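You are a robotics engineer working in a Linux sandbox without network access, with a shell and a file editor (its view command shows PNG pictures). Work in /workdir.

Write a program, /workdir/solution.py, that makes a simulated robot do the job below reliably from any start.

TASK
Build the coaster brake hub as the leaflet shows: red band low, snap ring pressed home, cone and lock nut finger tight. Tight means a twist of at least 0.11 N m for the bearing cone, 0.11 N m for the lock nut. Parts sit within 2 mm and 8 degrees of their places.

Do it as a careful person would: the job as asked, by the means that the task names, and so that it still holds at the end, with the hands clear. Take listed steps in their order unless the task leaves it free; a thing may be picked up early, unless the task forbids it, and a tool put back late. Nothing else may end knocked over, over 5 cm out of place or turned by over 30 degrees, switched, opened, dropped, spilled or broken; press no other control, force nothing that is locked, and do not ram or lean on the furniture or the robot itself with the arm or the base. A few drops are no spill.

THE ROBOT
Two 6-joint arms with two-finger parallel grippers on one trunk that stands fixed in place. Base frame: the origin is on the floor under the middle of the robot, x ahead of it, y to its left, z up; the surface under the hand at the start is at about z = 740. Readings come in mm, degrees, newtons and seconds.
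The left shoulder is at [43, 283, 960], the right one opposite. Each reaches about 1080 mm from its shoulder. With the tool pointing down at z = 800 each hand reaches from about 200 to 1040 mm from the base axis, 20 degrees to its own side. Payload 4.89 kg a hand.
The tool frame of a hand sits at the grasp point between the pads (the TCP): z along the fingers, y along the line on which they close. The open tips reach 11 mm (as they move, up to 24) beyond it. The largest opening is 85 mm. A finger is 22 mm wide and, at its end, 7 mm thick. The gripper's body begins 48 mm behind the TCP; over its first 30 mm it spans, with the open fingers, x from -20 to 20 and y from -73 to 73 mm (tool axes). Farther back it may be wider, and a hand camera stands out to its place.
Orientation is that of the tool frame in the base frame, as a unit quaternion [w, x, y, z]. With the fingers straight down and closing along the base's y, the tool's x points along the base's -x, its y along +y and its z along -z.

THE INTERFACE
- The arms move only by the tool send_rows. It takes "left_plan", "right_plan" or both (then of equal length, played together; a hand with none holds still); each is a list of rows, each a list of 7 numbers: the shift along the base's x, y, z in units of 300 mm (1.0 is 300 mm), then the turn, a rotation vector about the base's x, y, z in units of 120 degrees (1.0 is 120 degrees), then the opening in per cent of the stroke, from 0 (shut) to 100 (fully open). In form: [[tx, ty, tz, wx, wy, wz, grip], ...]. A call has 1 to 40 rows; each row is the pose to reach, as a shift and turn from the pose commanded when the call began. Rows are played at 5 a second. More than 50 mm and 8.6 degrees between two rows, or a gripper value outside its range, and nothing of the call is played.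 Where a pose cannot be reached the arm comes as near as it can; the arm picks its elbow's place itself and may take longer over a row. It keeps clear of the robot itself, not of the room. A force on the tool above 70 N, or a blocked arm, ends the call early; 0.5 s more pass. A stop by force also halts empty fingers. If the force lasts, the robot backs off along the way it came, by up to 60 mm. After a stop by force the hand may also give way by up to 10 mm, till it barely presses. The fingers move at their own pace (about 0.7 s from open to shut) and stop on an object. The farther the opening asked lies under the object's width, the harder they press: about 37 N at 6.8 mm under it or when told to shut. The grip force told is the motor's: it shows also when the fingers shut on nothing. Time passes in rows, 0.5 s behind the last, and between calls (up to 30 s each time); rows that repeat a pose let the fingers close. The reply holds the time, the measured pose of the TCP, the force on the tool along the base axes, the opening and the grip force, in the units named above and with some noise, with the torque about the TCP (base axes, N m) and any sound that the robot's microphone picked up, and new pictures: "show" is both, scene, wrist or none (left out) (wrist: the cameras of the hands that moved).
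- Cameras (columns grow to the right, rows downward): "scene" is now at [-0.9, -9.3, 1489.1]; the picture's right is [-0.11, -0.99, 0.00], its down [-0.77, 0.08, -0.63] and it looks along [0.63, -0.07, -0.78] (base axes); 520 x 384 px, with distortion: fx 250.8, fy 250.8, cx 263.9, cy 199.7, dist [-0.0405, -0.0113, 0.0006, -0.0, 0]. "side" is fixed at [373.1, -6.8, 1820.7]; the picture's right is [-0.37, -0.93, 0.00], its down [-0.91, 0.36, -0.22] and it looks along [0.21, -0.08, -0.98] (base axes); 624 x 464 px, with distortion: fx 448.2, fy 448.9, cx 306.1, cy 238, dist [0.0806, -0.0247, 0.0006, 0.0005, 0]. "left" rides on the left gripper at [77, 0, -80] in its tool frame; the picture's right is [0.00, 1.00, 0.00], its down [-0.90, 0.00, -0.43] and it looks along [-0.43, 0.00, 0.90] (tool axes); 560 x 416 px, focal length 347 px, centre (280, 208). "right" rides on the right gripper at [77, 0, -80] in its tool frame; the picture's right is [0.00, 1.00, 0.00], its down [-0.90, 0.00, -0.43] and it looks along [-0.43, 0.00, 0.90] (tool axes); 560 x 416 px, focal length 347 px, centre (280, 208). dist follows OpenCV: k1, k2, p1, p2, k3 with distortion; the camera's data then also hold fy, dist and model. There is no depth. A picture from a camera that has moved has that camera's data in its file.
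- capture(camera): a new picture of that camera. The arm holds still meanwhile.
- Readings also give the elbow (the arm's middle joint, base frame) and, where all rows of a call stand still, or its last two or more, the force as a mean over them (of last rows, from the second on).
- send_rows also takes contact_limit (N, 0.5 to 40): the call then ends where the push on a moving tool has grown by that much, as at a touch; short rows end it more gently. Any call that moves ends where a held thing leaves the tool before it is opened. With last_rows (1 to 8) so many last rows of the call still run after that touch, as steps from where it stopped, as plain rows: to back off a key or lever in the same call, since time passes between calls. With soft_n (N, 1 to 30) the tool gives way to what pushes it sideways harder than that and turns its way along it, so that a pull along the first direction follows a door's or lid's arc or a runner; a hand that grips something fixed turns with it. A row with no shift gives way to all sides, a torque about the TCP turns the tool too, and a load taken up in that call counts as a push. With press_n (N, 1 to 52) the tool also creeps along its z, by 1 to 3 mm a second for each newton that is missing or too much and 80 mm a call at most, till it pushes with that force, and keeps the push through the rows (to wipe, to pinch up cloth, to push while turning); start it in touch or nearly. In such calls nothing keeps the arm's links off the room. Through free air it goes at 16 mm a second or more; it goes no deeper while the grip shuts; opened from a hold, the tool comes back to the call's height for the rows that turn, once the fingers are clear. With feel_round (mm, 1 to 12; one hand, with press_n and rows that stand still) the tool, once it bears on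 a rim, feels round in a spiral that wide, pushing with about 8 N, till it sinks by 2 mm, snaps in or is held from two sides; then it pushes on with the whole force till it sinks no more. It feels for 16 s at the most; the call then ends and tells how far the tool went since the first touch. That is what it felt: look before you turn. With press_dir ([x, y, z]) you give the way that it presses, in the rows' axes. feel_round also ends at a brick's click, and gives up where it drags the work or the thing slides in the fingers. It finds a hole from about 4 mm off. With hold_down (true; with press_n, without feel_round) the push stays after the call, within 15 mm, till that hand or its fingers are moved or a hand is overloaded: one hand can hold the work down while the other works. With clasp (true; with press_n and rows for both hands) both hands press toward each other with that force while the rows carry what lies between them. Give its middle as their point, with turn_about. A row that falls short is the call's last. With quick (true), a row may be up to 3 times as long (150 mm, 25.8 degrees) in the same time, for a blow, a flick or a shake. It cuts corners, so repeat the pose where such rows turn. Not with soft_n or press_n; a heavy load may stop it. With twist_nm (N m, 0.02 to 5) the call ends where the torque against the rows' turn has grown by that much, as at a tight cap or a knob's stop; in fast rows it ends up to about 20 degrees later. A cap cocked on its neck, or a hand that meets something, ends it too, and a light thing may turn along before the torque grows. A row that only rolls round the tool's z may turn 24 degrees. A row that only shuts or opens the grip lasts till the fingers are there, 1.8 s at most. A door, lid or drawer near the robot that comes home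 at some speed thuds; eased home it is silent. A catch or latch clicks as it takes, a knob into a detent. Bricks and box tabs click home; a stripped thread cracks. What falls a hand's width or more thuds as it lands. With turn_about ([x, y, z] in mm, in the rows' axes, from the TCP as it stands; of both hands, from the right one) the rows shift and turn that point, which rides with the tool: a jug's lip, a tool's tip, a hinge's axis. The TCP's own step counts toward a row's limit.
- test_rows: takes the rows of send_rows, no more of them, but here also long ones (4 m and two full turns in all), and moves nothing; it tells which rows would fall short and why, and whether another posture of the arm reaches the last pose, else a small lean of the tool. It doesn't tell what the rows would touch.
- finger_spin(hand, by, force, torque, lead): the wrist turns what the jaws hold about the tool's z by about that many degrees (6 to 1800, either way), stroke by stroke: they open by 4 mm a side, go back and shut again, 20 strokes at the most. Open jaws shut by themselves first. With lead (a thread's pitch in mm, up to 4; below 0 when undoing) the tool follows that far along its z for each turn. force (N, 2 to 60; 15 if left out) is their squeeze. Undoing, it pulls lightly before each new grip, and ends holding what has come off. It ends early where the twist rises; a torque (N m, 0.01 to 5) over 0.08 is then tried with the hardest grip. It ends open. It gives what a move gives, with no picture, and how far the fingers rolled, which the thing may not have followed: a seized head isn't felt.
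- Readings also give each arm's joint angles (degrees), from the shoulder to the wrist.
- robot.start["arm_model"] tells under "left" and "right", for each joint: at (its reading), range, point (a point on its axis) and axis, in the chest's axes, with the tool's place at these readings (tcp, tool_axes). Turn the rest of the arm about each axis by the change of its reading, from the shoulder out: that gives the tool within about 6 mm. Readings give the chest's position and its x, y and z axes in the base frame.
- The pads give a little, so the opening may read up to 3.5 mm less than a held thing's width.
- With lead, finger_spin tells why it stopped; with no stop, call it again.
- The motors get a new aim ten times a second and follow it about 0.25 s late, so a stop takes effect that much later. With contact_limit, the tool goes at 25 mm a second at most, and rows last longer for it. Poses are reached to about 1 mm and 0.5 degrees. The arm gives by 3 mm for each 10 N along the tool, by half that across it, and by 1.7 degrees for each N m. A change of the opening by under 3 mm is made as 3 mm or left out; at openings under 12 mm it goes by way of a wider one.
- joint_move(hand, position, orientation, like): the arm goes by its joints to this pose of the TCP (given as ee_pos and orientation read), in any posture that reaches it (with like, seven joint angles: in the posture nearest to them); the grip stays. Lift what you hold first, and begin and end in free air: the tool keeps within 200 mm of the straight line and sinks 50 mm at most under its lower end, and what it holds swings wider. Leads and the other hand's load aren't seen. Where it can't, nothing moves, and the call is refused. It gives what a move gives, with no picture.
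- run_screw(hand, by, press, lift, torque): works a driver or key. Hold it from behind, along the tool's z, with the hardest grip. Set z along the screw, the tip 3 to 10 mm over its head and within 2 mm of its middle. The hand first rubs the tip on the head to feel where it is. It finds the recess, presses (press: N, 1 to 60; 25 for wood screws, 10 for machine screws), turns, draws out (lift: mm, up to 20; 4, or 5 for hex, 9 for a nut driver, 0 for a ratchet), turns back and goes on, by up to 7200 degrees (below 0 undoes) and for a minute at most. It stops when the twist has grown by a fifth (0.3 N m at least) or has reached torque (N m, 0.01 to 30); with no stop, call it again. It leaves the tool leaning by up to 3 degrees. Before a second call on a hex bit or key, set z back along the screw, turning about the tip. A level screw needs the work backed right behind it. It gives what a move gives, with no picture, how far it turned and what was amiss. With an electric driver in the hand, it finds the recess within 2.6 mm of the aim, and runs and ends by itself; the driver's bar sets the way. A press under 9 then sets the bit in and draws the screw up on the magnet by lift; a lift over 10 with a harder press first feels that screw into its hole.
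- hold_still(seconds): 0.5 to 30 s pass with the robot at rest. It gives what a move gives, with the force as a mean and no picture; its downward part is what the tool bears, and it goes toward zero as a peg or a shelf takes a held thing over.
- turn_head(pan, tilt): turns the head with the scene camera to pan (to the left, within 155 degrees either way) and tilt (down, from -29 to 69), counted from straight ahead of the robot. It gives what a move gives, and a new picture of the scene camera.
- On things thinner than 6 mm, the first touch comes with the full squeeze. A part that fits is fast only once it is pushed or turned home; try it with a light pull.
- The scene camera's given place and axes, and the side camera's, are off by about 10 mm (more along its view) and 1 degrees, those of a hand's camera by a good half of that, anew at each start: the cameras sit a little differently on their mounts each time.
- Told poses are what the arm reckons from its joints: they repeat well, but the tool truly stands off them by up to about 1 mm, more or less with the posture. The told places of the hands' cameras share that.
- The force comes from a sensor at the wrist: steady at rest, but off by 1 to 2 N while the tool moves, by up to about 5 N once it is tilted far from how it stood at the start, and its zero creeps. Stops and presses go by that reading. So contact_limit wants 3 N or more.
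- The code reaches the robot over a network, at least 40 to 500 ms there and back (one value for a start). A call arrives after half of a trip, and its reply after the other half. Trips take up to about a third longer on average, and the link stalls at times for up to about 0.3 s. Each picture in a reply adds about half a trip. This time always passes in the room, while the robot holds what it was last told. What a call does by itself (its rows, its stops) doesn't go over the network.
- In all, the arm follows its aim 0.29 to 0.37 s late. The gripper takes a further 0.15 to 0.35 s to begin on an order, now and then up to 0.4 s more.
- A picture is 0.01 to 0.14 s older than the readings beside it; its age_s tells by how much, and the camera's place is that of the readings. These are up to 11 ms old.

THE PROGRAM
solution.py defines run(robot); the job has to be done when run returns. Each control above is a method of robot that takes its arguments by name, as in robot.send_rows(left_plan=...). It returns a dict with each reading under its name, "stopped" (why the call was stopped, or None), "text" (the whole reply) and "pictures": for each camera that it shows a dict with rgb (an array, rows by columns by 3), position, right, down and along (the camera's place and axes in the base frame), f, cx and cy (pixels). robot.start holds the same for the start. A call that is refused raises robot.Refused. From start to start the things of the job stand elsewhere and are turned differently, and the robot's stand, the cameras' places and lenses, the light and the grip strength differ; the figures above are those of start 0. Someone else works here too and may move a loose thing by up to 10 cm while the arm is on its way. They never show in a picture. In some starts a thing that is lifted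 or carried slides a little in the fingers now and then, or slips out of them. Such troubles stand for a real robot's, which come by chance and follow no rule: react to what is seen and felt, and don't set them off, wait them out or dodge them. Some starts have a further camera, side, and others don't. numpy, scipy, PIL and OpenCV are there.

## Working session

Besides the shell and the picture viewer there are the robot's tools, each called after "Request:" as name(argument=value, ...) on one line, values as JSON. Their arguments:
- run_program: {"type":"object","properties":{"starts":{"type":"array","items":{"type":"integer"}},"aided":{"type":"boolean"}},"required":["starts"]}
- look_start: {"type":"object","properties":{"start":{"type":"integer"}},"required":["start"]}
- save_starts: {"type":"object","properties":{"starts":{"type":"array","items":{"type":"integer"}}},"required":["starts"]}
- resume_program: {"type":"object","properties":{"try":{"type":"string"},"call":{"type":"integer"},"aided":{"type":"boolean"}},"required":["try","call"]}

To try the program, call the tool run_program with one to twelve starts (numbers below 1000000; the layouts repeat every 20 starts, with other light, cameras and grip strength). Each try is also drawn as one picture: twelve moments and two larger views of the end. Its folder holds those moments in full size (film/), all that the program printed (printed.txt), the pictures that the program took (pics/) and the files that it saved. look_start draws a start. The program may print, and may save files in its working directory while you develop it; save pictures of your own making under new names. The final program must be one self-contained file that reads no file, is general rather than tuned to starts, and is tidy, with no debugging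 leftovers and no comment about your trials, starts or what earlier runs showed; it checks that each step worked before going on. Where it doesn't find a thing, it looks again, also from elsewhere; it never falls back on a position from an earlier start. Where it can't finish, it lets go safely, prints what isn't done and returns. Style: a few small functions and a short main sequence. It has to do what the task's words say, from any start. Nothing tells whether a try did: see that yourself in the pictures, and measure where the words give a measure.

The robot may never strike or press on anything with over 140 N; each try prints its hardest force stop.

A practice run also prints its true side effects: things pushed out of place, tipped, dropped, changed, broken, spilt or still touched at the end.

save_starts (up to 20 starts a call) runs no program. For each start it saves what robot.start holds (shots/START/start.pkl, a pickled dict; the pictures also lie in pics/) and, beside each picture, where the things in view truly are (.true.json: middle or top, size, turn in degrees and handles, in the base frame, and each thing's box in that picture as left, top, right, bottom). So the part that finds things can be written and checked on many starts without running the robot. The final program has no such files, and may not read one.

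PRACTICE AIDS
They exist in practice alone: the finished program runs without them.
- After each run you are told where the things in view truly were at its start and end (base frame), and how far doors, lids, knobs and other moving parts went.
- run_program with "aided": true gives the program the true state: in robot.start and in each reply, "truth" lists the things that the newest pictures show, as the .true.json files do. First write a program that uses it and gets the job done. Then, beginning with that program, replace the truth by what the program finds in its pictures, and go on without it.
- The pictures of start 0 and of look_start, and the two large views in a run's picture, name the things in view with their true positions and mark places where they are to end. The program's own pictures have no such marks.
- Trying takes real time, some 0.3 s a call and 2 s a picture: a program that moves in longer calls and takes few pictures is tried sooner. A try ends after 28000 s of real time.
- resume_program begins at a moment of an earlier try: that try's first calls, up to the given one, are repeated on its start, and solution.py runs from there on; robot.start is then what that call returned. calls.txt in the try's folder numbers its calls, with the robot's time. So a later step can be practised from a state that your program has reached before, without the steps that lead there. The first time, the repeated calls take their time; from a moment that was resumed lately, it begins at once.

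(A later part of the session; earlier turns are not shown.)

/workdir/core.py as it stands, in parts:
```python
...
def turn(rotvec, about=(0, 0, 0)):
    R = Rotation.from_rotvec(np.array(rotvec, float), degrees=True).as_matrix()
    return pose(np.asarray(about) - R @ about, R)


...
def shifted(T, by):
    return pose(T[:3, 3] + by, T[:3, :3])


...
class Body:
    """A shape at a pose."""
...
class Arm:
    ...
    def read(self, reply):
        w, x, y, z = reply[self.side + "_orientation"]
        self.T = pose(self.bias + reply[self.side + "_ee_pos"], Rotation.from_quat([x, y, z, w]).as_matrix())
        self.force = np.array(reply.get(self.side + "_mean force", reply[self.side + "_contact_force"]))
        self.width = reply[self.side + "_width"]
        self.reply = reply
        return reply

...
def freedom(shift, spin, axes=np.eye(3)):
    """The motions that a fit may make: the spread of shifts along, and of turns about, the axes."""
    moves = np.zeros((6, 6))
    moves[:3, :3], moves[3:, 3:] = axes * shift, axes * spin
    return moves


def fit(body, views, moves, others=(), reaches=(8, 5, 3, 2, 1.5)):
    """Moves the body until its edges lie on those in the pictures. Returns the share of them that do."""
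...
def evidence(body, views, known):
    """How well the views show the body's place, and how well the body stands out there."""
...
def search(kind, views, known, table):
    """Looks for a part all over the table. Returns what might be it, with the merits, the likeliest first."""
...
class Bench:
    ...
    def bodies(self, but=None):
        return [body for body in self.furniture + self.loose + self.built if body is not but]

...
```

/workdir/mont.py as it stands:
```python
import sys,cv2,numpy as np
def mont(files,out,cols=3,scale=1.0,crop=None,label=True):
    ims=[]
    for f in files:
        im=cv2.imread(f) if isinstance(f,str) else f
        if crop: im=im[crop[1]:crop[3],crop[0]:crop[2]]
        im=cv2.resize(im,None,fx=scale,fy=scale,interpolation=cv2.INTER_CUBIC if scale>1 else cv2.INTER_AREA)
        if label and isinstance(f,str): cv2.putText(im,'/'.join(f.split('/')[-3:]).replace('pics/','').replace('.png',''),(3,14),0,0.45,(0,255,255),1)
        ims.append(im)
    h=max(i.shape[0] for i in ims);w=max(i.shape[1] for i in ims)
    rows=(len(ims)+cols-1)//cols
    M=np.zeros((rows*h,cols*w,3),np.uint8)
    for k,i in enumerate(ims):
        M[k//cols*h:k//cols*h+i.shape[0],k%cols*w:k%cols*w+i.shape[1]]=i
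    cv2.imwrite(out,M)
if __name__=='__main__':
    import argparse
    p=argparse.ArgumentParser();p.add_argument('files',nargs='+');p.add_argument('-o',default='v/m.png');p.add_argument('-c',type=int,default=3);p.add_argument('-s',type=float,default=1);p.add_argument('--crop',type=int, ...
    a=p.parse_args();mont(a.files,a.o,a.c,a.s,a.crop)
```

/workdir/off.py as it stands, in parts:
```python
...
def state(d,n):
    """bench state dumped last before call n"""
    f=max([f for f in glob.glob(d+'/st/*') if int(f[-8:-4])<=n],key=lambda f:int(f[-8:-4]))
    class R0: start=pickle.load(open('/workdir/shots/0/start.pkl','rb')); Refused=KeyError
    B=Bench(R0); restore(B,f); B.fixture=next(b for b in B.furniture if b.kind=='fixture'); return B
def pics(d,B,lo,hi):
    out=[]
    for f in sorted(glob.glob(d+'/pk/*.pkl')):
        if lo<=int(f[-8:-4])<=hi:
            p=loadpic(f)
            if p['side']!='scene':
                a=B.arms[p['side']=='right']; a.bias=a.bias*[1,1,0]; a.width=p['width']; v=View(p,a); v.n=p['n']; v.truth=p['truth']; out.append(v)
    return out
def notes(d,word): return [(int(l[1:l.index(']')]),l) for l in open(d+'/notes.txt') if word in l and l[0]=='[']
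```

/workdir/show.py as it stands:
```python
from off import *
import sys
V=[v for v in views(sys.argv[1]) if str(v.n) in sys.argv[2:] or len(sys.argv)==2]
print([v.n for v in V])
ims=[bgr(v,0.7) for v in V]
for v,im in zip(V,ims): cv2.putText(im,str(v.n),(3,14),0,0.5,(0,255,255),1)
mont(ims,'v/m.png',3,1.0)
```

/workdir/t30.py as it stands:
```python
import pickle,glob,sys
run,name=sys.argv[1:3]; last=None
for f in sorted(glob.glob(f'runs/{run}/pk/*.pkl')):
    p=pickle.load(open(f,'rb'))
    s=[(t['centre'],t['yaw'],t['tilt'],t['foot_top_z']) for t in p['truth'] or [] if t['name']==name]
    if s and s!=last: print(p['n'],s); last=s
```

```bash
cd /workdir; grep -v '  seat \|wiggle' runs/049_start49/notes.txt | grep -i 'shell' | cut -c1-200 | head -12; python3 t30.py 049_start49 'hub shell'; cat src/e_find.py
```

```text
[42]   found hub shell 1.45 [ 694.64 -376.88  768.92] tilt 90
[243] STEP 6 hub shell t=545
[264] TROUBLE the hub shell is no longer where it was
[314]   found hub shell 1.45 [ 694.8  -376.67  768.92] tilt 90
[314] STEP 6 hub shell t=674
[337] TROUBLE the hub shell is no longer where it was
[388]   found hub shell 1.42 [ 694.76 -376.38  768.92] tilt 90
[388] STEP 6 hub shell t=820
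[414] TROUBLE the hub shell is no longer where it was
[465]   found hub shell 1.45 [ 694.88 -376.66  768.92] tilt 90
[465] STEP 6 hub shell t=968
[487] TROUBLE the hub shell is no longer where it was
3 [([696.0, -376.0, 769.0], 178.0, 90, [735.0, 802.0])]


# ---------------------------------------------------------------- finding things

CELL = 3.0
GRID = np.stack(np.meshgrid(np.arange(240, 1080, CELL), np.arange(-660, 660, CELL), [TABLE]), -1)[:, :, 0]


def ground(points, bodies):
    """The points, moved to the height of the table, board or base plate under them."""
    height = np.full(points.shape[:-1], TABLE)
    for body in bodies:
        if body.kind in GROUND:
            top = body.shape.layers[0]
            height[top.distance(apply(inv(body.T), points) * [1, 1, 0] + Z) < 0] = TABLE + top.z1
    return np.concatenate([points[..., :2], height[..., None]], -1)


def mosaic(views, material, points, known=()):
    """How much the views agree that they show the material at the points."""
    total, count = 0, 0.3
    for view in views:
        pixels, free = view.project(points), view.open_to_view(known)
        weight = view.inside(pixels) * (np.linalg.norm(points - view.eye, axis=-1) < 580)
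        total, count = total + weight * sample(view.materials[material] * free, pixels), count + weight * sample(free, pixels)
    return np.float32(total / count)


def contrast_kernel(mask, band):
    """Weights that take the mean inside the mask, less the mean of a band around it."""
    rim = cv2.dilate(mask, cv2.getStructuringElement(cv2.MORPH_ELLIPSE, (2 * band + 1,) * 2)) - mask
    return np.float32(mask / max(mask.sum(), 1) - rim / max(rim.sum(), 1))


def match_flat(layers, yaws):
    """The best poses on the table for flat outlines, each given with a mosaic that it should stand out in."""
    found = []
    for yaw in yaws:
        score = 0
        for image, outlines, band in layers:
            half = int(max(abs(outline).max() for outline in outlines) * 1.42 / CELL) + band + 1
            mask = np.zeros((2 * half + 1,) * 2, np.uint8)
            for outline in outlines:
                cv2.fillPoly(mask, [np.int32((outline @ turn(yaw * Z)[:2, :2].T / CELL + half) * 16)], 1, shift=4)
            score = score + cv2.filter2D(image, -1, contrast_kernel(mask, band), borderType=cv2.BORDER_CONSTANT)
        found.append((score.max(), pose(GRID.reshape(-1, 3)[score.argmax()]) @ turn(yaw * Z)))
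    return max(found, key=lambda item: item[0])


def find_table(views):
    """Per cell of the grid, how far inside the table top it lies."""
    green = cv2.morphologyEx(np.uint8(mosaic(views, "table", GRID) > 0.6), cv2.MORPH_OPEN, np.ones((7, 7)))
    if not green.any():
        raise Failed("the table is not to be seen")
    top = cv2.fillConvexPoly(np.zeros_like(green), cv2.convexHull(cv2.findNonZero(green)), 1)
    return cv2.distanceTransform(np.pad(top, 1), cv2.DIST_L2, 3)[1:-1, 1:-1] * CELL


def find_furniture(views, table):
    """The two boards, the fixture and the leaflet."""
    flat, yaws, found = freedom([3, 3, 0], [0, 0, 3]), range(0, 360, 4), []
    wood, steel = mosaic(views, "wood", GRID + 12 * Z), mosaic(views, "steel", GRID + 25 * Z)
    for kind, seats in SEATS.items():
        outlines = [SHAPES[part].layers[-1].loops[0] + at[:2] for part, at, _ in seats if part not in METALS]
        board = Body(kind, match_flat([(wood, SHAPES[kind].layers[0].loops, 4), (steel / 2, outlines, 2)], yaws)[1])
        fit(board, views, flat)
        wood[board.distance(GRID + 6 * Z) < 0] = 0
        found.append(board)
    steel = mosaic(views, "steel", GRID + 33 * Z) * (ground(GRID, found)[..., 2] == TABLE) * (table > 0)
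    found.append(Body("fixture", match_flat([(steel, [circle(20), np.array(ARM_OUTLINE)], 3)], yaws)[1]))
    fit(found[-1], views, flat)
    paper = mosaic(views, "steel", GRID + 3 * Z, found) * (GRID[..., 0] > found[-1].T[0, 3] + 50)
    front = match_flat([(paper, [rectangle(0, 60, -210, 210)], 5), (-paper, [rectangle(-20, 0, -210, 210)], 1)], range(-40, 41, 2))[1]
    found.append(Body("leaflet", front @ turn(90 * X)))
    return found


@functools.lru_cache(None)
def rests(kind, tilt):
    """The poses in which a part may rest at that tilt, its middle over the origin."""
    shape, found = SHAPES[kind], []
    spins = range(0, 360, 45 if tilt else 15) if kind == "brake shoe" else [30] if tilt == 90 else PHASES.get(kind, [0])
    yaws = range(0, 180 if tilt == 90 and kind not in TWO_FACED else 360, 45 if tilt in LEANING[kind] else 20) if tilt % 180 else [0]
    for yaw, spin in itertools.product(yaws, spins):
        T = turn(yaw * Z) @ turn(tilt * Y) @ turn(spin * Z)
        found.append(shifted(T, -apply(T, shape.middle) * [1, 1, 0] - apply(T, shape.points)[:, 2].min() * Z))
    return found


class Patch:
    """The part of a view around a point, at about a millimetre to the pixel, as evidence for a material."""

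    def __init__(self, view, centre, radius, material, known):
        self.view, self.size = view, 2 * int(radius) + 1
        self.scale = (centre - view.eye) @ view.T[:3, 2] / view.focal
        self.corner = view.project(centre) - int(radius) / self.scale
        free, warp = view.open_to_view(known), np.c_[np.eye(2), -self.corner] * self.scale
        self.free, self.evidence = (cv2.warpAffine(cv2.GaussianBlur(image, (0, 0), 0.3 / self.scale), warp, (self.size,) * 2)
                                    for image in (free, free * view.materials[material]))

    def project(self, points):
        return (self.view.project(points) - self.corner) * self.scale

    def rate(self, body, shifts):
        """For shifts of the body: how well its silhouette stands out, and how much of it can be seen."""
        mask = body.paint(np.zeros((self.size,) * 2, np.uint8), self.project)
        left, top, width, height = cv2.boundingRect(mask)
        mask = np.pad(mask[top:top + height, left:left + width], 4)
        at = self.project(body.middle + shifts) - self.project(body.middle) + [left - 4, top - 4]
        return [sample(cv2.filter2D(image, -1, kernel, anchor=(0, 0), borderType=cv2.BORDER_CONSTANT), at)
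                for image, kernel in ((self.evidence, contrast_kernel(mask, 4)), (self.free, np.float32(mask / max(mask.sum(), 1))))]


def patches(views, kind, centre, reach, known):
    """Patches of the nearest views that show the place."""
    views = [view for view in views if view.inside(view.project(centre), 5) and 60 < (centre - view.eye) @ view.T[:3, 2] < 520]
    views = sorted(views, key=lambda view: np.linalg.norm(centre - view.eye))[:7]
    return [Patch(view, centre, 1.3 * (SHAPES[kind].radius + reach) + 8, METALS.get(kind, "steel"), known) for view in views]


def standing_out(body, near, shifts=np.zeros((1, 3))):
    contrast, seen = np.sum([patch.rate(body, shifts) for patch in near], 0)
    return contrast / np.maximum(seen, 0.4 + 0.2 * len(near))


def evidence(body, views, known):
    """How well the views show the body's place, and how well the body stands out there."""
    near = patches(views, body.kind, body.middle, 3, known)
    if not near:
        return 0, 0
    shifts = np.array([(x, y, 0) for x in range(-3, 4) for y in range(-3, 4)])
    return sum(patch.rate(body, shifts)[1][24] for patch in near), standing_out(body, near, shifts).max()


def missing(body, views, known):
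    seen, contrast = evidence(body, views, known)
    body.last = (seen, contrast)  #dev
    return seen > 0.7 and contrast < 0.2


def seen_pixels(points, view, covers):
    """The pixels of those points that the view shows."""
    hidden = np.any([cover.hides(points, view.eye) for cover in (*covers, *view.fingers)], 0)
    return view.project(points[view.inside(view.project(points)) & ~hidden])


def band_share(shell, views):
    """How much of the place where the shell should have its band is red."""
    band, reds = apply(shell.T, np.c_[circle(21.6), np.full(60, 25)]), [0]
    for view in views:
        pixels = seen_pixels(band, view, [shell])
        if len(pixels):
            tint = sample(view.tints() - view.arm.table_tint, pixels)
            reds.extend((tint[:, 0] > 0.4) & (tint[:, 1] > -0.15))
    return np.mean(reds)


def copper_share(shoe, views, bodies):
    """How much of the place where a shoe should have its back shows neither steel nor paint."""
    back, bare = np.array([(*polar(16.6, way), height) for way in range(-65, 66, 5) for height in range(6, 23, 4)]), [0]
    for view in views:
        facing = angle(back * [1, 1, 0], apply(inv(shoe.T), view.eye) - back) < 75
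        pixels = seen_pixels(apply(shoe.T, back[facing]), view, bodies)
        if len(pixels):
            bare.extend(sample(view.materials["steel"] + view.materials["table"], pixels))
    return 1 - np.mean(bare)


def fit_resting(body, views, known, propped):
    """Fits a part that rests flat or, if propped, leans on something. A shoe on its side may also have rolled."""
    moves, reaches = freedom([3, 3, 3 * propped], [6 * propped, 6 * propped, 8]), (5, 3, 2, 1.5)
    if body.kind == "brake shoe" and abs(body.T[2, 2]) < 0.5:
        rolling, floor = moves.copy(), body.lowest
        rolling[2, 2], rolling[3:, 3] = 2, 15 * body.T[:3, 2]
        fit(body, views, rolling, known, reaches)
        body.T = shifted(body.T, (floor - body.lowest) * Z)
    share, points = fit(body, views, moves, known, reaches), apply(body.T, body.shape.points)
    sunk = ground(points, known)[:, 2].min() - body.lowest
    if sunk > 0.3:
        body.T = shifted(body.T, sunk * Z)
        return fit(body, views, freedom([3, 3, 0], [0, 0, 8]), known, reaches)
    return share


def supports(centre, radius, known):
    """The heights of the level tops, above the ground, that a part could lie on around a place."""
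    return {round(body.T[2, 3] + layer.z1) for body in known if body.T[2, 2] > 0.995 for layer in body.shape.layers
            if layer.distance(apply(inv(body.T), centre[None]) * [1, 1, 0] + layer.z1 * Z)[0] < radius
            and ground(centre, known)[2] + 2 < body.T[2, 3] + layer.z1 < TABLE + 45}


def reversed_ends(body, before, known):
    """For a part whose ends look alike: whether its pose has them the other way round than before or, if it has toppled,
    than a fall from the nearest edge leaves them."""
    if before is not None and abs(body.T[:3, 2] @ before[:3, 2]) > 0.5:
        return body.T[:3, 2] @ before[:3, 2] < 0
    ends = apply(body.T, body.shape.middle * [[1, 1, 0], [1, 1, 2]]) * [1, 1, 0] + (TABLE + 3) * Z
    foot, top = np.min([other.distance(ends) for other in known if other.kind in GROUND], 0)
    return abs(body.T[2, 2]) < 0.5 and top < foot


def recognise(kind, views, centre, known, reach=10, guess=None):
    """The part near a place, in the pose that suits the views best, and how well it does (about 1.4 if it is there)."""
    near = patches(views, kind, centre, reach, known)
    if not near:
        return None, 0
    views, steps = [patch.view for patch in near], np.arange(-reach, reach + 0.1)
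    base, places = ground(centre, known), ground(centre + np.array([(x, y, 0) for x in steps for y in steps]), known)
    cases = [(tilt, places) for tilt in (0, *LEANING[kind], *LYING.get(kind, ()))]
    cases += [(0, places * [1, 1, 0] + top * Z) for top in supports(centre, 0.5 * SHAPES[kind].high[0], known)]
    guesses = []
    for tilt, spots in cases:
        scores = [(standing_out(Body(kind, shifted(T, base)), near, spots - base), T) for T in rests(kind, tilt)]
        for score, T in sorted(scores, key=lambda item: -item[0].max())[:3]:
            guesses.append((score.max(), shifted(T, spots[score.argmax()]), tilt in LEANING[kind], 0 if spots is places else -0.06))
    least, found = max(score for score, *_ in guesses) - 0.2, []
    if guess is not None:
        on_pedestal = guess[2, 2] > 0.999 and guess[2, 3] > base[2] + 4
        guesses += [(1, guess @ turn(spin * Z), False, 0.04 + 0.1 * on_pedestal) for spin in PHASES.get(kind, [0])] + [(1, guess, True, 0.04)]
    for score, T, propped, bonus in guesses:
        if score > least:
            body = Body(kind, T)
            merit = fit_resting(body, views, known, propped) + standing_out(body, near)[0] + bonus
            merit += 0.3 * band_share(body, views) if kind == "hub shell" else 0
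            tilt, points = angle(body.T[:3, 2], Z), apply(body.T, body.shape.points)
            merit += 0.06 * (clearance(points[None], np.zeros(len(points)), known, -2)[0] + 2)
            found.append((body, merit - 0.14 * propped - 0.3 * (propped and tilt < 3) + 0.04 * (tilt < 1)))
    found.sort(key=lambda item: -item[1]); found[0][0].alts = found  #dev
    body, merit = max(found, key=lambda item: item[1])
    if kind not in TWO_FACED and reversed_ends(body, guess, known):
        body.reverse()
    return body, merit


def shining_through(body, views, others):
    """The share of the other bodies' edges that are to be seen although the body should hide them."""
    shares = [0.25] * 5
    for other in others:
        if other.distance(apply(body.T, body.shape.points)).min() < 20:
            rest, other = [cover for cover in others if cover is not other], Body(other.kind, other.T, other.shape)
            fit(other, views, freedom([0.5, 0.5, 0.5], [0, 0, 0]), rest, (3, 2, 1.5))
            for view in views:
                points, tangents = seen_edges(other, view, rest)
                hidden = body.hides(apply(other.T, points), view.eye)
                if hidden.any():
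                    _, offset, strength = edge_offsets(view, apply(other.T, points[hidden]), tangents[hidden] @ other.T[:3, :3].T, 1.5)
                    shares.extend(strength * np.exp(-0.5 * (offset / 0.8) ** 2))
    return np.mean(shares)


def fit_spin(body, views, known, spins):
    """Turns the driver or the sprocket about its axis by the one of the spins at which the views show its keys."""
    seen = Body(body.kind, body.T)
    fit(seen, views, freedom([2, 2, 1], [0, 0, 0]), known)
    trials = [Body(body.kind, seen.T @ turn(spin * Z), KEYS[body.kind]) for spin in spins]
    shares = [fit(trial, views, freedom([0.3, 0.3, 0.3], [0, 0, 1.5]), known, (2, 1.5)) for trial in trials]
    note('   spins', np.sort(shares)[::-1][:4], np.median(shares), heading(trials[np.argmax(shares)].T[:3, 0]))  #dev
    body.T = body.T @ turn(heading((inv(body.T) @ trials[np.argmax(shares)].T)[:3, 0]) * Z)


def search(kind, views, known, table):
    """Looks for a part all over the table. Returns what might be it, with the merits, the likeliest first."""
    shape = SHAPES[kind]
    points, size = ground(GRID, known) + min(shape.middle[2], 15) * Z, min(shape.radius, 25) / CELL
    image = mosaic(views, METALS.get(kind, "steel"), points, known) * (table > 6)
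    peaks = cv2.GaussianBlur(image, (0, 0), 0.5 * size) - cv2.GaussianBlur(image, (0, 0), 1.3 * size)
    if len(LEANING[kind]) > 1:
        outline = Body(kind, np.eye(4)).paint(np.zeros((31, 31), np.uint8), lambda p: p[:, :2] / CELL + 15)
        peaks = np.maximum(peaks, cv2.filter2D(image, -1, contrast_kernel(outline, 2)))
    found, top = [(None, 0)], max(peaks.max(), 0.1)
    while peaks.max() > 0.25 * top and len(found) < 9 and found[-1][1] < 1.2:
        centre = points.reshape(-1, 3)[peaks.argmax()]
        peaks[np.linalg.norm(points - centre, axis=-1) < shape.radius + 12] = 0
        found.append(recognise(kind, views, centre, known, 8 + int(0.25 * shape.radius)))
    return sorted(found, key=lambda item: -item[1])
```

```bash
cd /workdir && grep -v '  seat \|wiggle' runs/049_start49/notes.txt | grep -A14 -m1 'STEP 6' | cut -c1-200; sed -n 258,265p runs/049_start49/log.txt | cut -c1-120; cat off.py | cut -c1-220; python3 show.py runs/049_start49 $(awk '$4=="capture" && $1>255 && $1<266 {print $1}' runs/049_start49/log.txt)
```

```text
[243] STEP 6 hub shell t=545
[247]   shoes [0.93 1.  ]
[247]   pinch left 1.6315024938246383 1
[250]    sink  0.3 [ 1.2 -1.  -0.9]
[251]    settle 0.45 [-0.02  0.22  0.29]
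[252]   pinched 33.2 [ 1.13 -1.03 -0.96] 0.0
[256]    after [[([659.0, 40.0, 798.0], -90.0, 0, [785.0, 811.0]), ([641.0, 40.0, 798.0], 90.0, 0, [785.0, 811.0])], [([650.0, 40.0, 819.0], -104.0, 0, [807.0, 831.0])]]
[261]   inspect 1.45 [ 694.69 -376.31  768.92] [0.04 0.57 0.  ] tilt 90.0 yaw -2 ['1.32/89', '1.17/89', '1.08/89', '0.83/89']
[261]   plan right pitch -42 width 47 held [-51.33   0.    67.65] yaws 88 -0 tilts 48 42 [ 474. -309.  740.]
[264] TROUBLE the hub shell is no longer where it was
[314]   found hub shell 1.45 [ 694.8  -376.67  768.92] tilt 90
[314] STEP 6 hub shell t=674
[321]   shoes [0.96 0.99]
[321]   pinch left 1.6315024938246383 1
[324]    sink  0.3 [ 0.9 -1.2 -0.6]
266 575 590.2 send_rows {'right_plan': 3} [693.3, -426.0, 815.9] 56.4 [-2.3, -1.8, 1.1] [0.07, -0.23, -0.2] 
267 575 591.8 send_rows {'right_plan': 3} [693.3, -426.0, 815.9] 62.4 [-2.2, -1.9, 1.2] [0.07, -0.22, -0.2] 
268 577 594.4 send_rows {'right_plan': 9} [693.4, -425.8, 861.0] 62.4 [-2.2, -1.9, -0.3] [0.22, -0.22, -0.21] 
269 578 598.6 send_rows {'right_plan': 17} [379.4, -559.9, 1099.1] 62.4 [-0.1, -0.9, -1.0] [0.15, -0.08, -0.01] 
270 580 600.6 send_rows {'left_plan': 6} [440.6, 431.3, 1019.7] 46.0 [-1.0, 0.8, -0.5] [-0.09, -0.13, 0.02] 
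271 581 602.8 send_rows {'left_plan': 3} [440.5, 431.3, 1019.8] 85.2 [-0.7, 1.0, -0.1] [-0.1, -0.08, 0.03] 
272 581 None capture {'camera': 'left'} None None None None taken
273 582 605.6 send_rows {'left_plan': 9} [420.2, 121.2, 1020.1] 85.2 [-0.8, 1.3, -0.4] [-0.16, -0.1, 0.01] 
from core import *
import pickle,glob,json,os,re,time
from mont import mont
np.set_printoptions(precision=2, suppress=True, linewidth=160)
class FakeArm:
    def __init__(s,side): s.side=side; s.mount=np.zeros(6); s.bias=np.zeros(3); s.width=85; s.held=None; s.sign=1 if side=='left' else -1
def loadpic(f):
    p=pickle.load(open(f,'rb')); p['rgb']=cv2.imdecode(p['rgb'],1)[...,::-1]; return p
def mounts(d):
    m={}
    for l in open(d+('/notes.txt' if os.path.exists(d+'/notes.txt') else '/printed.txt')):
        r=re.match(r'(?:\[\d+\] )?(left|right) [^\[]*\[(.*)\]',l)
        if r and len(r[2].split())==6: m[r[1]]=np.array(r[2].split(),float)
    return m
def views(d,side=None,lo=0,hi=1e9,mount=None):
    arms={s:FakeArm(s) for s in ('left','right')}
    for s,m in (mount or mounts(d)).items(): arms[s].mount=m
    out=[]
    for f in sorted(glob.glob(d+'/pk/*.pkl')):
        if not lo<=int(f[-8:-4])<=hi: continue
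        p=loadpic(f)
        if p['side'] in arms and side in (None,p['side']):
            a=arms[p['side']]; a.width=p['width']; v=View(p,a); v.n=p['n']; v.truth=p['truth']; out.append(v)
    return out
def truth(s):
    T={}
    for f in glob.glob(f'/workdir/shots/{s%20}/pics/*.true.json'):
        for t in json.load(open(f))['things']: T[(t['name'],tuple(t['centre']))]=t
    return list(T.values())
def bgr(v,gamma=1): return np.clip(255*(v.rgb[...,::-1]/255.)**gamma,0,255).astype(np.uint8).copy()
def draw(v,bodies,at=None,half=60,sc=3,gamma=0.7,others=()):
    im=bgr(v,gamma)
    c=v.project(bodies[0].middle if at is None else np.array(at,float)) if half else np.array([280,208])
    hx,hy=(half,half) if half else (280,208)
    o=np.round(c-[hx,hy]); M=np.array([[sc,0,(0.5-o[0])*sc-0.5],[0,sc,(0.5-o[1])*sc-0.5]])
    im=cv2.warpAffine(im,M,(int(2*hx*sc),int(2*hy*sc)),flags=cv2.INTER_CUBIC)
    for b in bodies:
        p,t=b.shape.edges(apply(inv(b.T),v.eye)); p=apply(b.T,p); ok=~b.hides(p,v.eye)
        for o_ in list(others)+v.fingers: ok&=~o_.hides(p,v.eye)
        for u in v.project(p[ok])@M[:,:2].T+M[:,2]:
            if abs(u).max()<5000: cv2.circle(im,tuple(np.int32(u*16)),12,(255,0,255),-1,cv2.LINE_AA,4)
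    return im
def rundir(s): return f'/workdir/runs/008_start{s}' if s<20 else f'/workdir/runs/021_start{s}' if s<32 else f'/workdir/runs/022_start{s}'
def truth_run(s):
    T={}
    for f in sorted(glob.glob(rundir(s)+'/pk/*.pkl')):
        for t in pickle.load(open(f,'rb'))['truth'] or []: T[(t['name'],tuple(t['centre']))]=t
    return list(T.values()) or truth(s)
NAMES={'hub parts board':'parts board'}
def truth_bodies(s):
    out=[]
    for t in truth_run(s):
        k=NAMES.get(t['name'],t['name'])
        if k not in SHAPES: continue
        T=turn((t['yaw']+90*(k=='brake shoe'))*Z); b=Body(k,T); b.T=shifted(T,t['centre']-b.middle); b.T[2,3]=t['foot_top_z'][0]; b.tilt=t['tilt']; b.t=t; out.append(b)
    return out
def silh(b,v):
    c=v.project(b.middle); r=int(b.shape.radius*v.focal/np.linalg.norm(b.middle-v.eye)*1.5)+2
    u=np.stack(np.meshgrid(np.arange(-r,r+1),np.arange(-r,r+1)),-1).reshape(-1,2)+np.int32(c)
    u=u[v.inside(u)]
    m=np.zeros(v.rgb.shape[:2],np.uint8)
    if len(u):
        P=v.eye+v.rays(u)*(np.linalg.norm(b.middle-v.eye)+b.shape.radius*1.3); h=b.hides(P,v.eye)
        for f in v.fingers: h&=~f.hides(P,v.eye)
        m[u[h,1],u[h,0]]=1
    return m
def survey(s):
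    V=views(rundir(s))
    for side in ('left','right'):
        VV=[v for v in V if v.arm.side==side]; VV[0].arm.table_tint=table_tint(VV)
    return V
def showmat(v):
    M=v.materials; col={'table':(60,120,60),'wood':(120,180,200),'steel':(255,120,120),'brass':(0,255,255),'copper':(0,0,255)}
    return np.uint8(sum(M[k][...,None]*np.array(c) for k,c in col.items()))
def state(d,n):
    """bench state dumped last before call n"""
    f=max([f for f in glob.glob(d+'/st/*') if int(f[-8:-4])<=n],key=lambda f:int(f[-8:-4]))
    class R0: start=pickle.load(open('/workdir/shots/0/start.pkl','rb')); Refused=KeyError
    B=Bench(R0); restore(B,f); B.fixture=next(b for b in B.furniture if b.kind=='fixture'); return B
def pics(d,B,lo,hi):
    out=[]
    for f in sorted(glob.glob(d+'/pk/*.pkl')):
        if lo<=int(f[-8:-4])<=hi:
            p=loadpic(f)
            if p['side']!='scene':
                a=B.arms[p['side']=='right']; a.bias=a.bias*[1,1,0]; a.width=p['width']; v=View(p,a); v.n=p['n']; v.truth=p['truth']; out.append(v)
    return out
def notes(d,word): return [(int(l[1:l.index(']')]),l) for l in open(d+'/notes.txt') if word in l and l[0]=='[']
[259, 261, 264]
```

View /workdir/v/m.png

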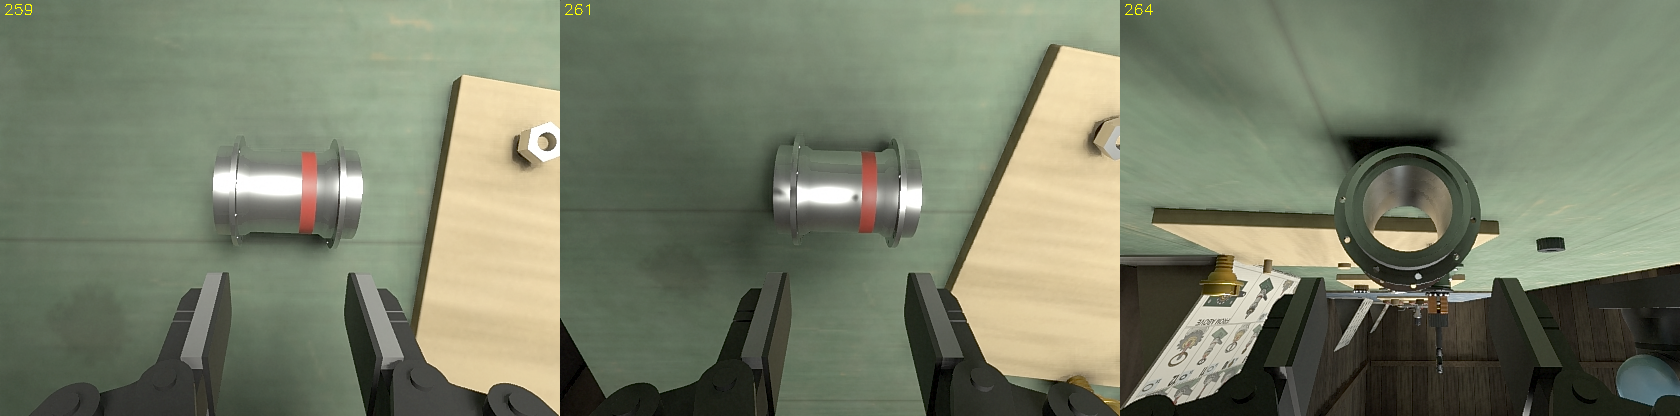

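```bash
cd /workdir && cat > t35.py <<'EOF'
from off import *
import sys
pres,ab=[],[]
for d in sorted(glob.glob('runs/04[79]_*')):
    L=open(d+'/notes.txt').read().split('\n'); kind=None
    for i,l in enumerate(L):
        if 'STEP' in l: kind=' '.join(l.split()[3:-1])
        if ' plan ' in l and 'inspect' in L[i-1]:
            m=re.search(r'inspect \S+ \[(.*?)\].*tilt (\S+) yaw (\S+)',L[i-1]); mid=np.array(m[1].split(),float); tilt=float(m[2]); yaw=float(m[3])
            nx=L[i+1]; n=int(nx[1:nx.index(']')])
            lost='no longer' in nx
            if not lost and ('hover' not in nx or np.random.rand()>0.25): continue
            if tilt>1 and not (kind=='hub shell' and '49' in d[-2:]): continue
            B=state(d,n); V=pics(d,B,n,n)
            if not V: continue
            T=turn(yaw*Z)
            if tilt>1: T=next(p.T for p in B.loose if p.kind==kind)
            b=Body(kind,T); b.T=shifted(T,mid-b.middle)
            others=[o for o in B.bodies() if np.linalg.norm(o.middle-mid)>12]
            ev=evidence(b,V,others)
            s=fit(b,V,freedom([0.7,0.7,0],[0,0,1]),others,(5,3,2,1.5))
            if lost: print('LOST',d[5:],kind,n,'%.2f'%s,np.round(ev,2))
            else: pres.append((round(s,2),round(float(ev[1]),2),kind))
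print(sorted(pres)[:8], np.median([p[0] for p in pres])); print(sorted(pres,key=lambda p:p[1])[:5])
EOF
python3 t35.py
```

```text
LOST 047_start26 brake shoe 252 0.00 [1. 0.]
LOST 049_start45 bearing cone 513 0.00 [1. 0.]
LOST 049_start49 hub shell 264 0.36 [0.93 0.17]
LOST 049_start49 hub shell 337 0.44 [0.92 0.17]
LOST 049_start49 hub shell 414 0.47 [0.92 0.15]
LOST 049_start49 hub shell 487 0.43 [0.92 0.16]
LOST 049_start49 hub shell 561 0.51 [0.93 0.14]
LOST 049_start49 hub shell 637 0.40 [0.92 0.15]
LOST 049_start49 hub shell 709 0.42 [0.92 0.16]
LOST 049_start49 hub shell 781 0.41 [0.92 0.16]
LOST 049_start49 hub shell 852 0.47 [0.93 0.14]
LOST 049_start49 hub shell 924 0.45 [0.92 0.17]
LOST 049_start50 bearing cone 531 0.00 [ 1. -0.]
LOST 049_start52 clutch spring 122 0.00 [1. 0.]
LOST 049_start56 bearing cone 585 0.00 [ 1. -0.]
LOST 049_start59 clutch cone 311 0.00 [ 1. -0.]
[(np.float64(0.45), 0.76, 'large ball ring'), (np.float64(0.48), 0.83, 'driver'), (np.float64(0.48), 0.85, 'driver'), (np.float64(0.49), 0.79, 'small dust cover'), (np.float64(0.49), 0.83, 'driver'), (np.float64(0.5), 0.81, 'brake shoe'), (np.float64(0.53), 0.6, 'brake shoe'), (np.float64(0.53), 0.64, 'lock nut')] 0.6
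[(np.float64(0.79), 0.5, 'clutch cone'), (np.float64(0.8), 0.56, 'clutch spring'), (np.float64(0.53), 0.6, 'brake shoe'), (np.float64(0.69), 0.6, 'brake shoe'), (np.float64(0.7), 0.61, 'clutch spring')]
```

```bash
cd /workdir && grep -v '  seat \|wiggle\|settle' runs/049_start55/notes.txt | sed -n '/STEP 3/,$p' | cut -c1-190 | head -75; python3 t30.py 049_start55 'brake shoe' | cut -c1-170
```

```text
[147] STEP 3 brake shoe t=331
[151]   inspect 1.32 [ 658.51 -172.27  765.  ] [ 0.11 -0.5   0.  ] tilt 0.0 yaw -48 ['1.28/0', '1.28/0', '1.28/0', '0.97/11']
[151]   plan right pitch -14 width 32 held [ 2.25  0.   44.79] yaws -48 0 tilts 14 14 [699.43  -8.97 785.  ]
[154]   hover [1.   0.78] [-0.07  0.05  0.  ]
[156]    sink  -0.8 [-0.2 -1.2  1.7]
[157]    sink  0.5 [-0.1 -1.1  1.3]
[158]   grip 31.6 [0.17 0.3  0.28] [-0.02 -0.78  1.45]
[160] TROUBLE the right arm was stopped: stopped in row 5 (right hand): the held thing left the tool; the commanded pose is now the measured one
[209]   found brake shoe 1.34 [ 651.56 -211.84  759.49] tilt 90
[209] STEP 3 brake shoe t=445
[214]   inspect 1.54 [939.02  57.87 753.  ] [ 0.12 -0.05  0.  ] tilt 0.0 yaw 142 ['1.50/0', '1.49/0', '1.31/3', '1.16/0']
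[214]   plan left pitch 14 width 32 held [-5.03  0.   35.64] yaws -38 0 tilts 14 14 [699.43  -8.97 785.  ]
[217]   hover [1.   0.84] [0.12 0.53 0.  ]
[219]    sink  -0.5 [-0.5 -0.3  1. ]
[220]    sink  0.1 [-0.2  0.2  0.8]
[221]   grip 31.6 [-0.22 -0.58 -0.06] [-0.2  -0.27  0.81]
[223] TROUBLE the left arm was stopped: stopped in row 5 (left hand): the held thing left the tool; the commanded pose is now the measured one
[274]   found brake shoe 1.40 [920.52  46.38 746.9 ] tilt 90
[274] STEP 3 brake shoe t=574
[278]   inspect 1.44 [ 652.36 -211.72  756.83] [ 0.8   0.13 -2.66] tilt 91.3 yaw 79 ['1.35/89', '1.33/89', '1.32/90', '1.01/90']
[278]   drag right [ 640.78 -205.47  787.57] tilt 0 yaw -0 [-61.08  22.23   0.  ]
[281]    sink  0.0 [ 0.8 -0.3  0.6]
[282]    sink  the force on the tool changed 6.2 [ 0.4 -0.7  1.1]
[283]   dragged [-61.2  22.1 -13.4] None
[291]   inspect 1.60 [920.41  46.52 746.9 ] [-0.11  0.13 -0.  ] tilt 90.5 yaw -166 ['1.55/89', '1.53/90', '1.46/90', '1.17/89']
[291]   plan left pitch -135 width 32 held [-10.15   0.     8.75] yaws 115 38 tilts 45 45 [563.94 476.15 756.69]
[294]   hover [1.   0.91] [-0.15  0.09  0.  ]
[296]    sink  -0.0 [-2.9 -3.  -0.9]
[297]    sink  0.5 [-2.6 -2.4 -1.1]
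[298]   grip 31.6 [ 0.2  -0.47  0.3 ] [-2.67 -2.22 -1.16]
[301]   in hand 0.81 (slid 0.84) [ 0.59 -0.26  0.53] [-0.17 -0.03  0.18] width 31.6  [(array([ 0.26, -1.29, -0.15]), 90)]
[303]    sink  the force on the tool changed 1.8 [-1.4 -0.9  0.3]
[310]   inspect 1.74 [551.82 471.55 747.09] [ 0.25 -0.3   0.18] tilt 90.0 yaw 120 ['1.70/89', '1.68/90', '1.61/91', '1.30/90']
[310]   plan right pitch -42 width 32 held [-7.89  0.   27.77] yaws 19 -0 tilts 49 42 [444.79   2.88 740.  ]
[314]   hover [1.   0.82] [-0.19  0.06  0.  ]
[316]    sink  -0.1 [-0.5  2.2 -0.9]
[317]    sink  0.0 [-0.3  2.1  0. ]
[318]   grip 31.6 [ 0.32 -0.26 -0.19] [-0.23  2.36  0.03]
[321]   in hand 0.73 (slid 0.75) [0.8  0.29 0.78] [0.06 0.26 0.04] width 31.6  [(array([ 0.39, -1.66,  0.23]), 179)]
[323]    sink  the force on the tool changed 1.7 [ 0.  -3.   2.5]
[331]   inspect 1.44 [435.06   2.61 753.  ] [ 0.06 -0.39  0.  ] tilt 0.0 yaw -176 ['1.41/0', '1.41/0', '1.19/6', '1.12/6']
[331]   plan left pitch -14 width 32 held [ 5.03  0.   35.64] yaws -176 0 tilts 14 14 [699.43  -8.97 785.  ]
[335]   hover [1.   0.72] [-0.34  0.24  0.  ]
[337]    sink  0.6 [ 0.4 -0.1  1.4]
[338]    sink  -0.2 [ 0.3 -0.4  1.2]
[339]   grip 31.6 [ 0.12  0.15 -0.36] [ 0.42 -0.4   1.26]
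[342]   in hand 0.57 (slid 0.73) [ 0.31 -0.35  0.06] [-0.05  0.1  -0.02] width 31.6  [(array([ 0.67,  0.01, -0.13]), 177)]
[350]    sink  -0.3 [0.2 0.  0.3]
[351]    in True [1.22 0.03 1.89] [ 0.9 -0.3  0.7]
[352]    sink the force on the tool changed  2.1 [0.1 0.  1. ]
[361]   seated 0.70 [0.7  0.62 0.25] [ 0.18  1.42 -0.25] [-0.25 -0.11  4.83] [([710.0, -8.0, 798.0], 96.0, 180, [785.0, 811.0])]
[361]     through 0.16 [2.   0.43]
[361] STEP 4 brake shoe t=780
[366]   inspect 0.11 [ 601.63 -200.11  755.63] [ 10.47 -10.49  -1.2 ] tilt 90.0 yaw 167 ['0.08/90', '0.04/0', '0.04/0', '0.04/0']
[366] TROUBLE the brake shoe is no longer where it was
[414]   found brake shoe 0.81 [ 633.29 -206.99  749.67] tilt 90
[421]   seated 0.39 [0.39 0.3  0.29 0.24 0.23] [ 0.68 -0.9   0.  ] [-0.02 -0.21  1.36] [([710.0, -8.0, 798.0], 96.0, 180, [785.0, 811.0])]
[421]     through 0.51 [2.85 0.  ]
[427]   closer 0.97 [ 633.14 -204.79  746.69] [ 630.61 -201.33  754.19]
[427] STEP 4 brake shoe t=912
[431]   inspect 1.21 [ 630.18 -201.58  752.62] [-0.43 -0.25 -1.56] tilt 90.3 yaw 158 ['1.12/90', '1.07/90', '0.91/89', '0.88/89']
[431]   plan right pitch -77 width 26 held [-22.12  13.    23.86] yaws -23 -0 tilts 47 27 [ 756.53 -218.    768.39]
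[434]   hover [1.   0.77] [0.   0.16 0.  ]
[436]    sink  0.5 [ 0.5 -2.3  1.6]
[437]    sink  0.2 [-0.2 -2.9  1.4]
[438]   grip 18.0 [ 0.19  0.07 -0.01] [-1.37 -2.4   3.99]
[438] TROUBLE the brake shoe is not between the fingers
[485] STEP 4 brake shoe t=1027
[495]   inspect 0.84 [ 631.35 -203.57  748.31] [ 1.15 -2.14 -4.31] tilt 89.5 yaw -95 ['0.84/24', '0.82/90', '0.79/0', '0.77/0']
[495] TROUBLE the brake shoe is no longer where it was
[541]   found brake shoe 0.90 [ 632.41 -200.41  750.6 ] tilt 90
[548]   seated 0.34 [0.34 0.3  0.31 0.22 0.24] [ 0.86 -0.79  0.09] [ 0.1  -0.15  1.81] [([710.0, -8.0, 798.0], 96.0, 180, [785.0, 811.0])]
[548]     through 0.50 [2.84 0.  ]
[554]   closer 0.76 [ 633.02 -205.42  750.58] [ 631.12 -203.68  748.39]
[554] STEP 4 brake shoe t=1160
3 [([939.0, 57.0, 753.0], 55.0, 0, [740.0, 766.0]), ([659.0, -173.0, 765.0], -137.0, 0, [752.0, 778.0])]
169 [([939.0, 57.0, 753.0], 55.0, 0, [740.0, 766.0]), ([653.0, -213.0, 759.0], -120.0, 90, [752.0, 765.0])]
231 [([921.0, 46.0, 747.0], 17.0, 90, [738.0, 755.0]), ([653.0, -213.0, 759.0], -120.0, 90, [752.0, 765.0])]
289 [([921.0, 46.0, 747.0], 17.0, 90, [738.0, 755.0]), ([632.0, -207.0, 755.0], -106.0, 122, [739.0, 770.0])]
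301 [([551.0, 470.0, 772.0], -60.0, 90, [763.0, 781.0]), ([632.0, -207.0, 755.0], -106.0, 122, [739.0, 770.0])]
308 [([553.0, 470.0, 747.0], -60.0, 90, [738.0, 755.0]), ([632.0, -207.0, 755.0], -106.0, 122, [739.0, 770.0])]
321 [([434.0, 2.0, 778.0], -86.0, 179, [765.0, 792.0]), ([632.0, -207.0, 755.0], -106.0, 122, [739.0, 770.0])]
329 [([436.0, 2.0, 753.0], -86.0, 180, [740.0, 766.0]), ([632.0, -207.0, 755.0], -106.0, 122, [739.0, 770.0])]
342 [([715.0, -9.0, 920.0], 96.0, 177, [906.0, 933.0]), ([632.0, -207.0, 755.0], -106.0, 122, [739.0, 770.0])]
358 [([710.0, -8.0, 798.0], 96.0, 180, [785.0, 811.0]), ([632.0, -207.0, 755.0], -106.0, 122, [739.0, 770.0])]
445 [([710.0, -8.0, 798.0], 96.0, 180, [785.0, 811.0]), ([632.0, -204.0, 754.0], -95.0, 132, [740.0, 767.0])]
```

```bash
cd /workdir && python3 t30.py 049_start53 'clutch cone' | cut -c1-120; python3 t30.py 049_start53 'driver' | cut -c1-120| tail -5;  grep -v '  seat \|settle' runs/049_start53/notes.txt | sed -n '/STEP 8/,/STEP 9/p' | cut -c1-170 | tail -9; grep -h 'clutch cone middle' -r runs/04*/printed.txt | head -1; python3 show.py runs/049_start55 276 278 429 431
```

```text
3 [([748.0, -127.0, 752.0], -164.0, 0, [740.0, 764.0])]
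342 [([549.0, -61.0, 919.0], -119.0, 0, [907.0, 931.0])]
374 [([549.0, -62.0, 819.0], -119.0, 0, [807.0, 831.0])]
394 [([551.0, -62.0, 823.0], -165.0, 3, [810.0, 835.0])]
419 [([550.0, -61.0, 822.0], -165.0, 2, [810.0, 835.0])]
474 [([550.0, -61.0, 928.0], -31.0, 1, [907.0, 949.0])]
483 [([550.0, -61.0, 844.0], -32.0, 0, [823.0, 864.0])]
549 [([550.0, -61.0, 844.0], -31.0, 0, [823.0, 864.0])]
587 [([550.0, -60.0, 844.0], -32.0, 0, [823.0, 864.0])]
672 [([550.0, -61.0, 844.0], -32.0, 0, [823.0, 864.0])]
[467]   hover [1.   0.85] [ 0.03 -0.08  0.  ]
[469]    sink  0.2 [ 0.3 -0.5  0.6]
[470]    sink  0.4 [ 0.  -0.4  0.8]
[471]   grip 34.4 [ 0.35 -0.15  0.22] [-0.2  -0.42  2.34]
[474]   in hand 0.48 (slid 0.49) [-0.45  0.04 -0.  ] [ 0.   -0.1  -0.01] width 34.4  [(array([-0.92,  1.34,  1.19]), 1)]
[478]    sink  1.1 [ 0.  -0.2  0.7]
[486]   seated 0.63 [0.63 0.53 0.51] [-0.54 -0.74 -0.22] [-0.17  0.39  0.01] [([550.0, -61.0, 844.0], -32.0, 0, [823.0, 864.0])]
[486]     through 0.25 [1.79 0.66]
[486] STEP 9 small dust cover t=976
[276, 278, 429, 431]
```

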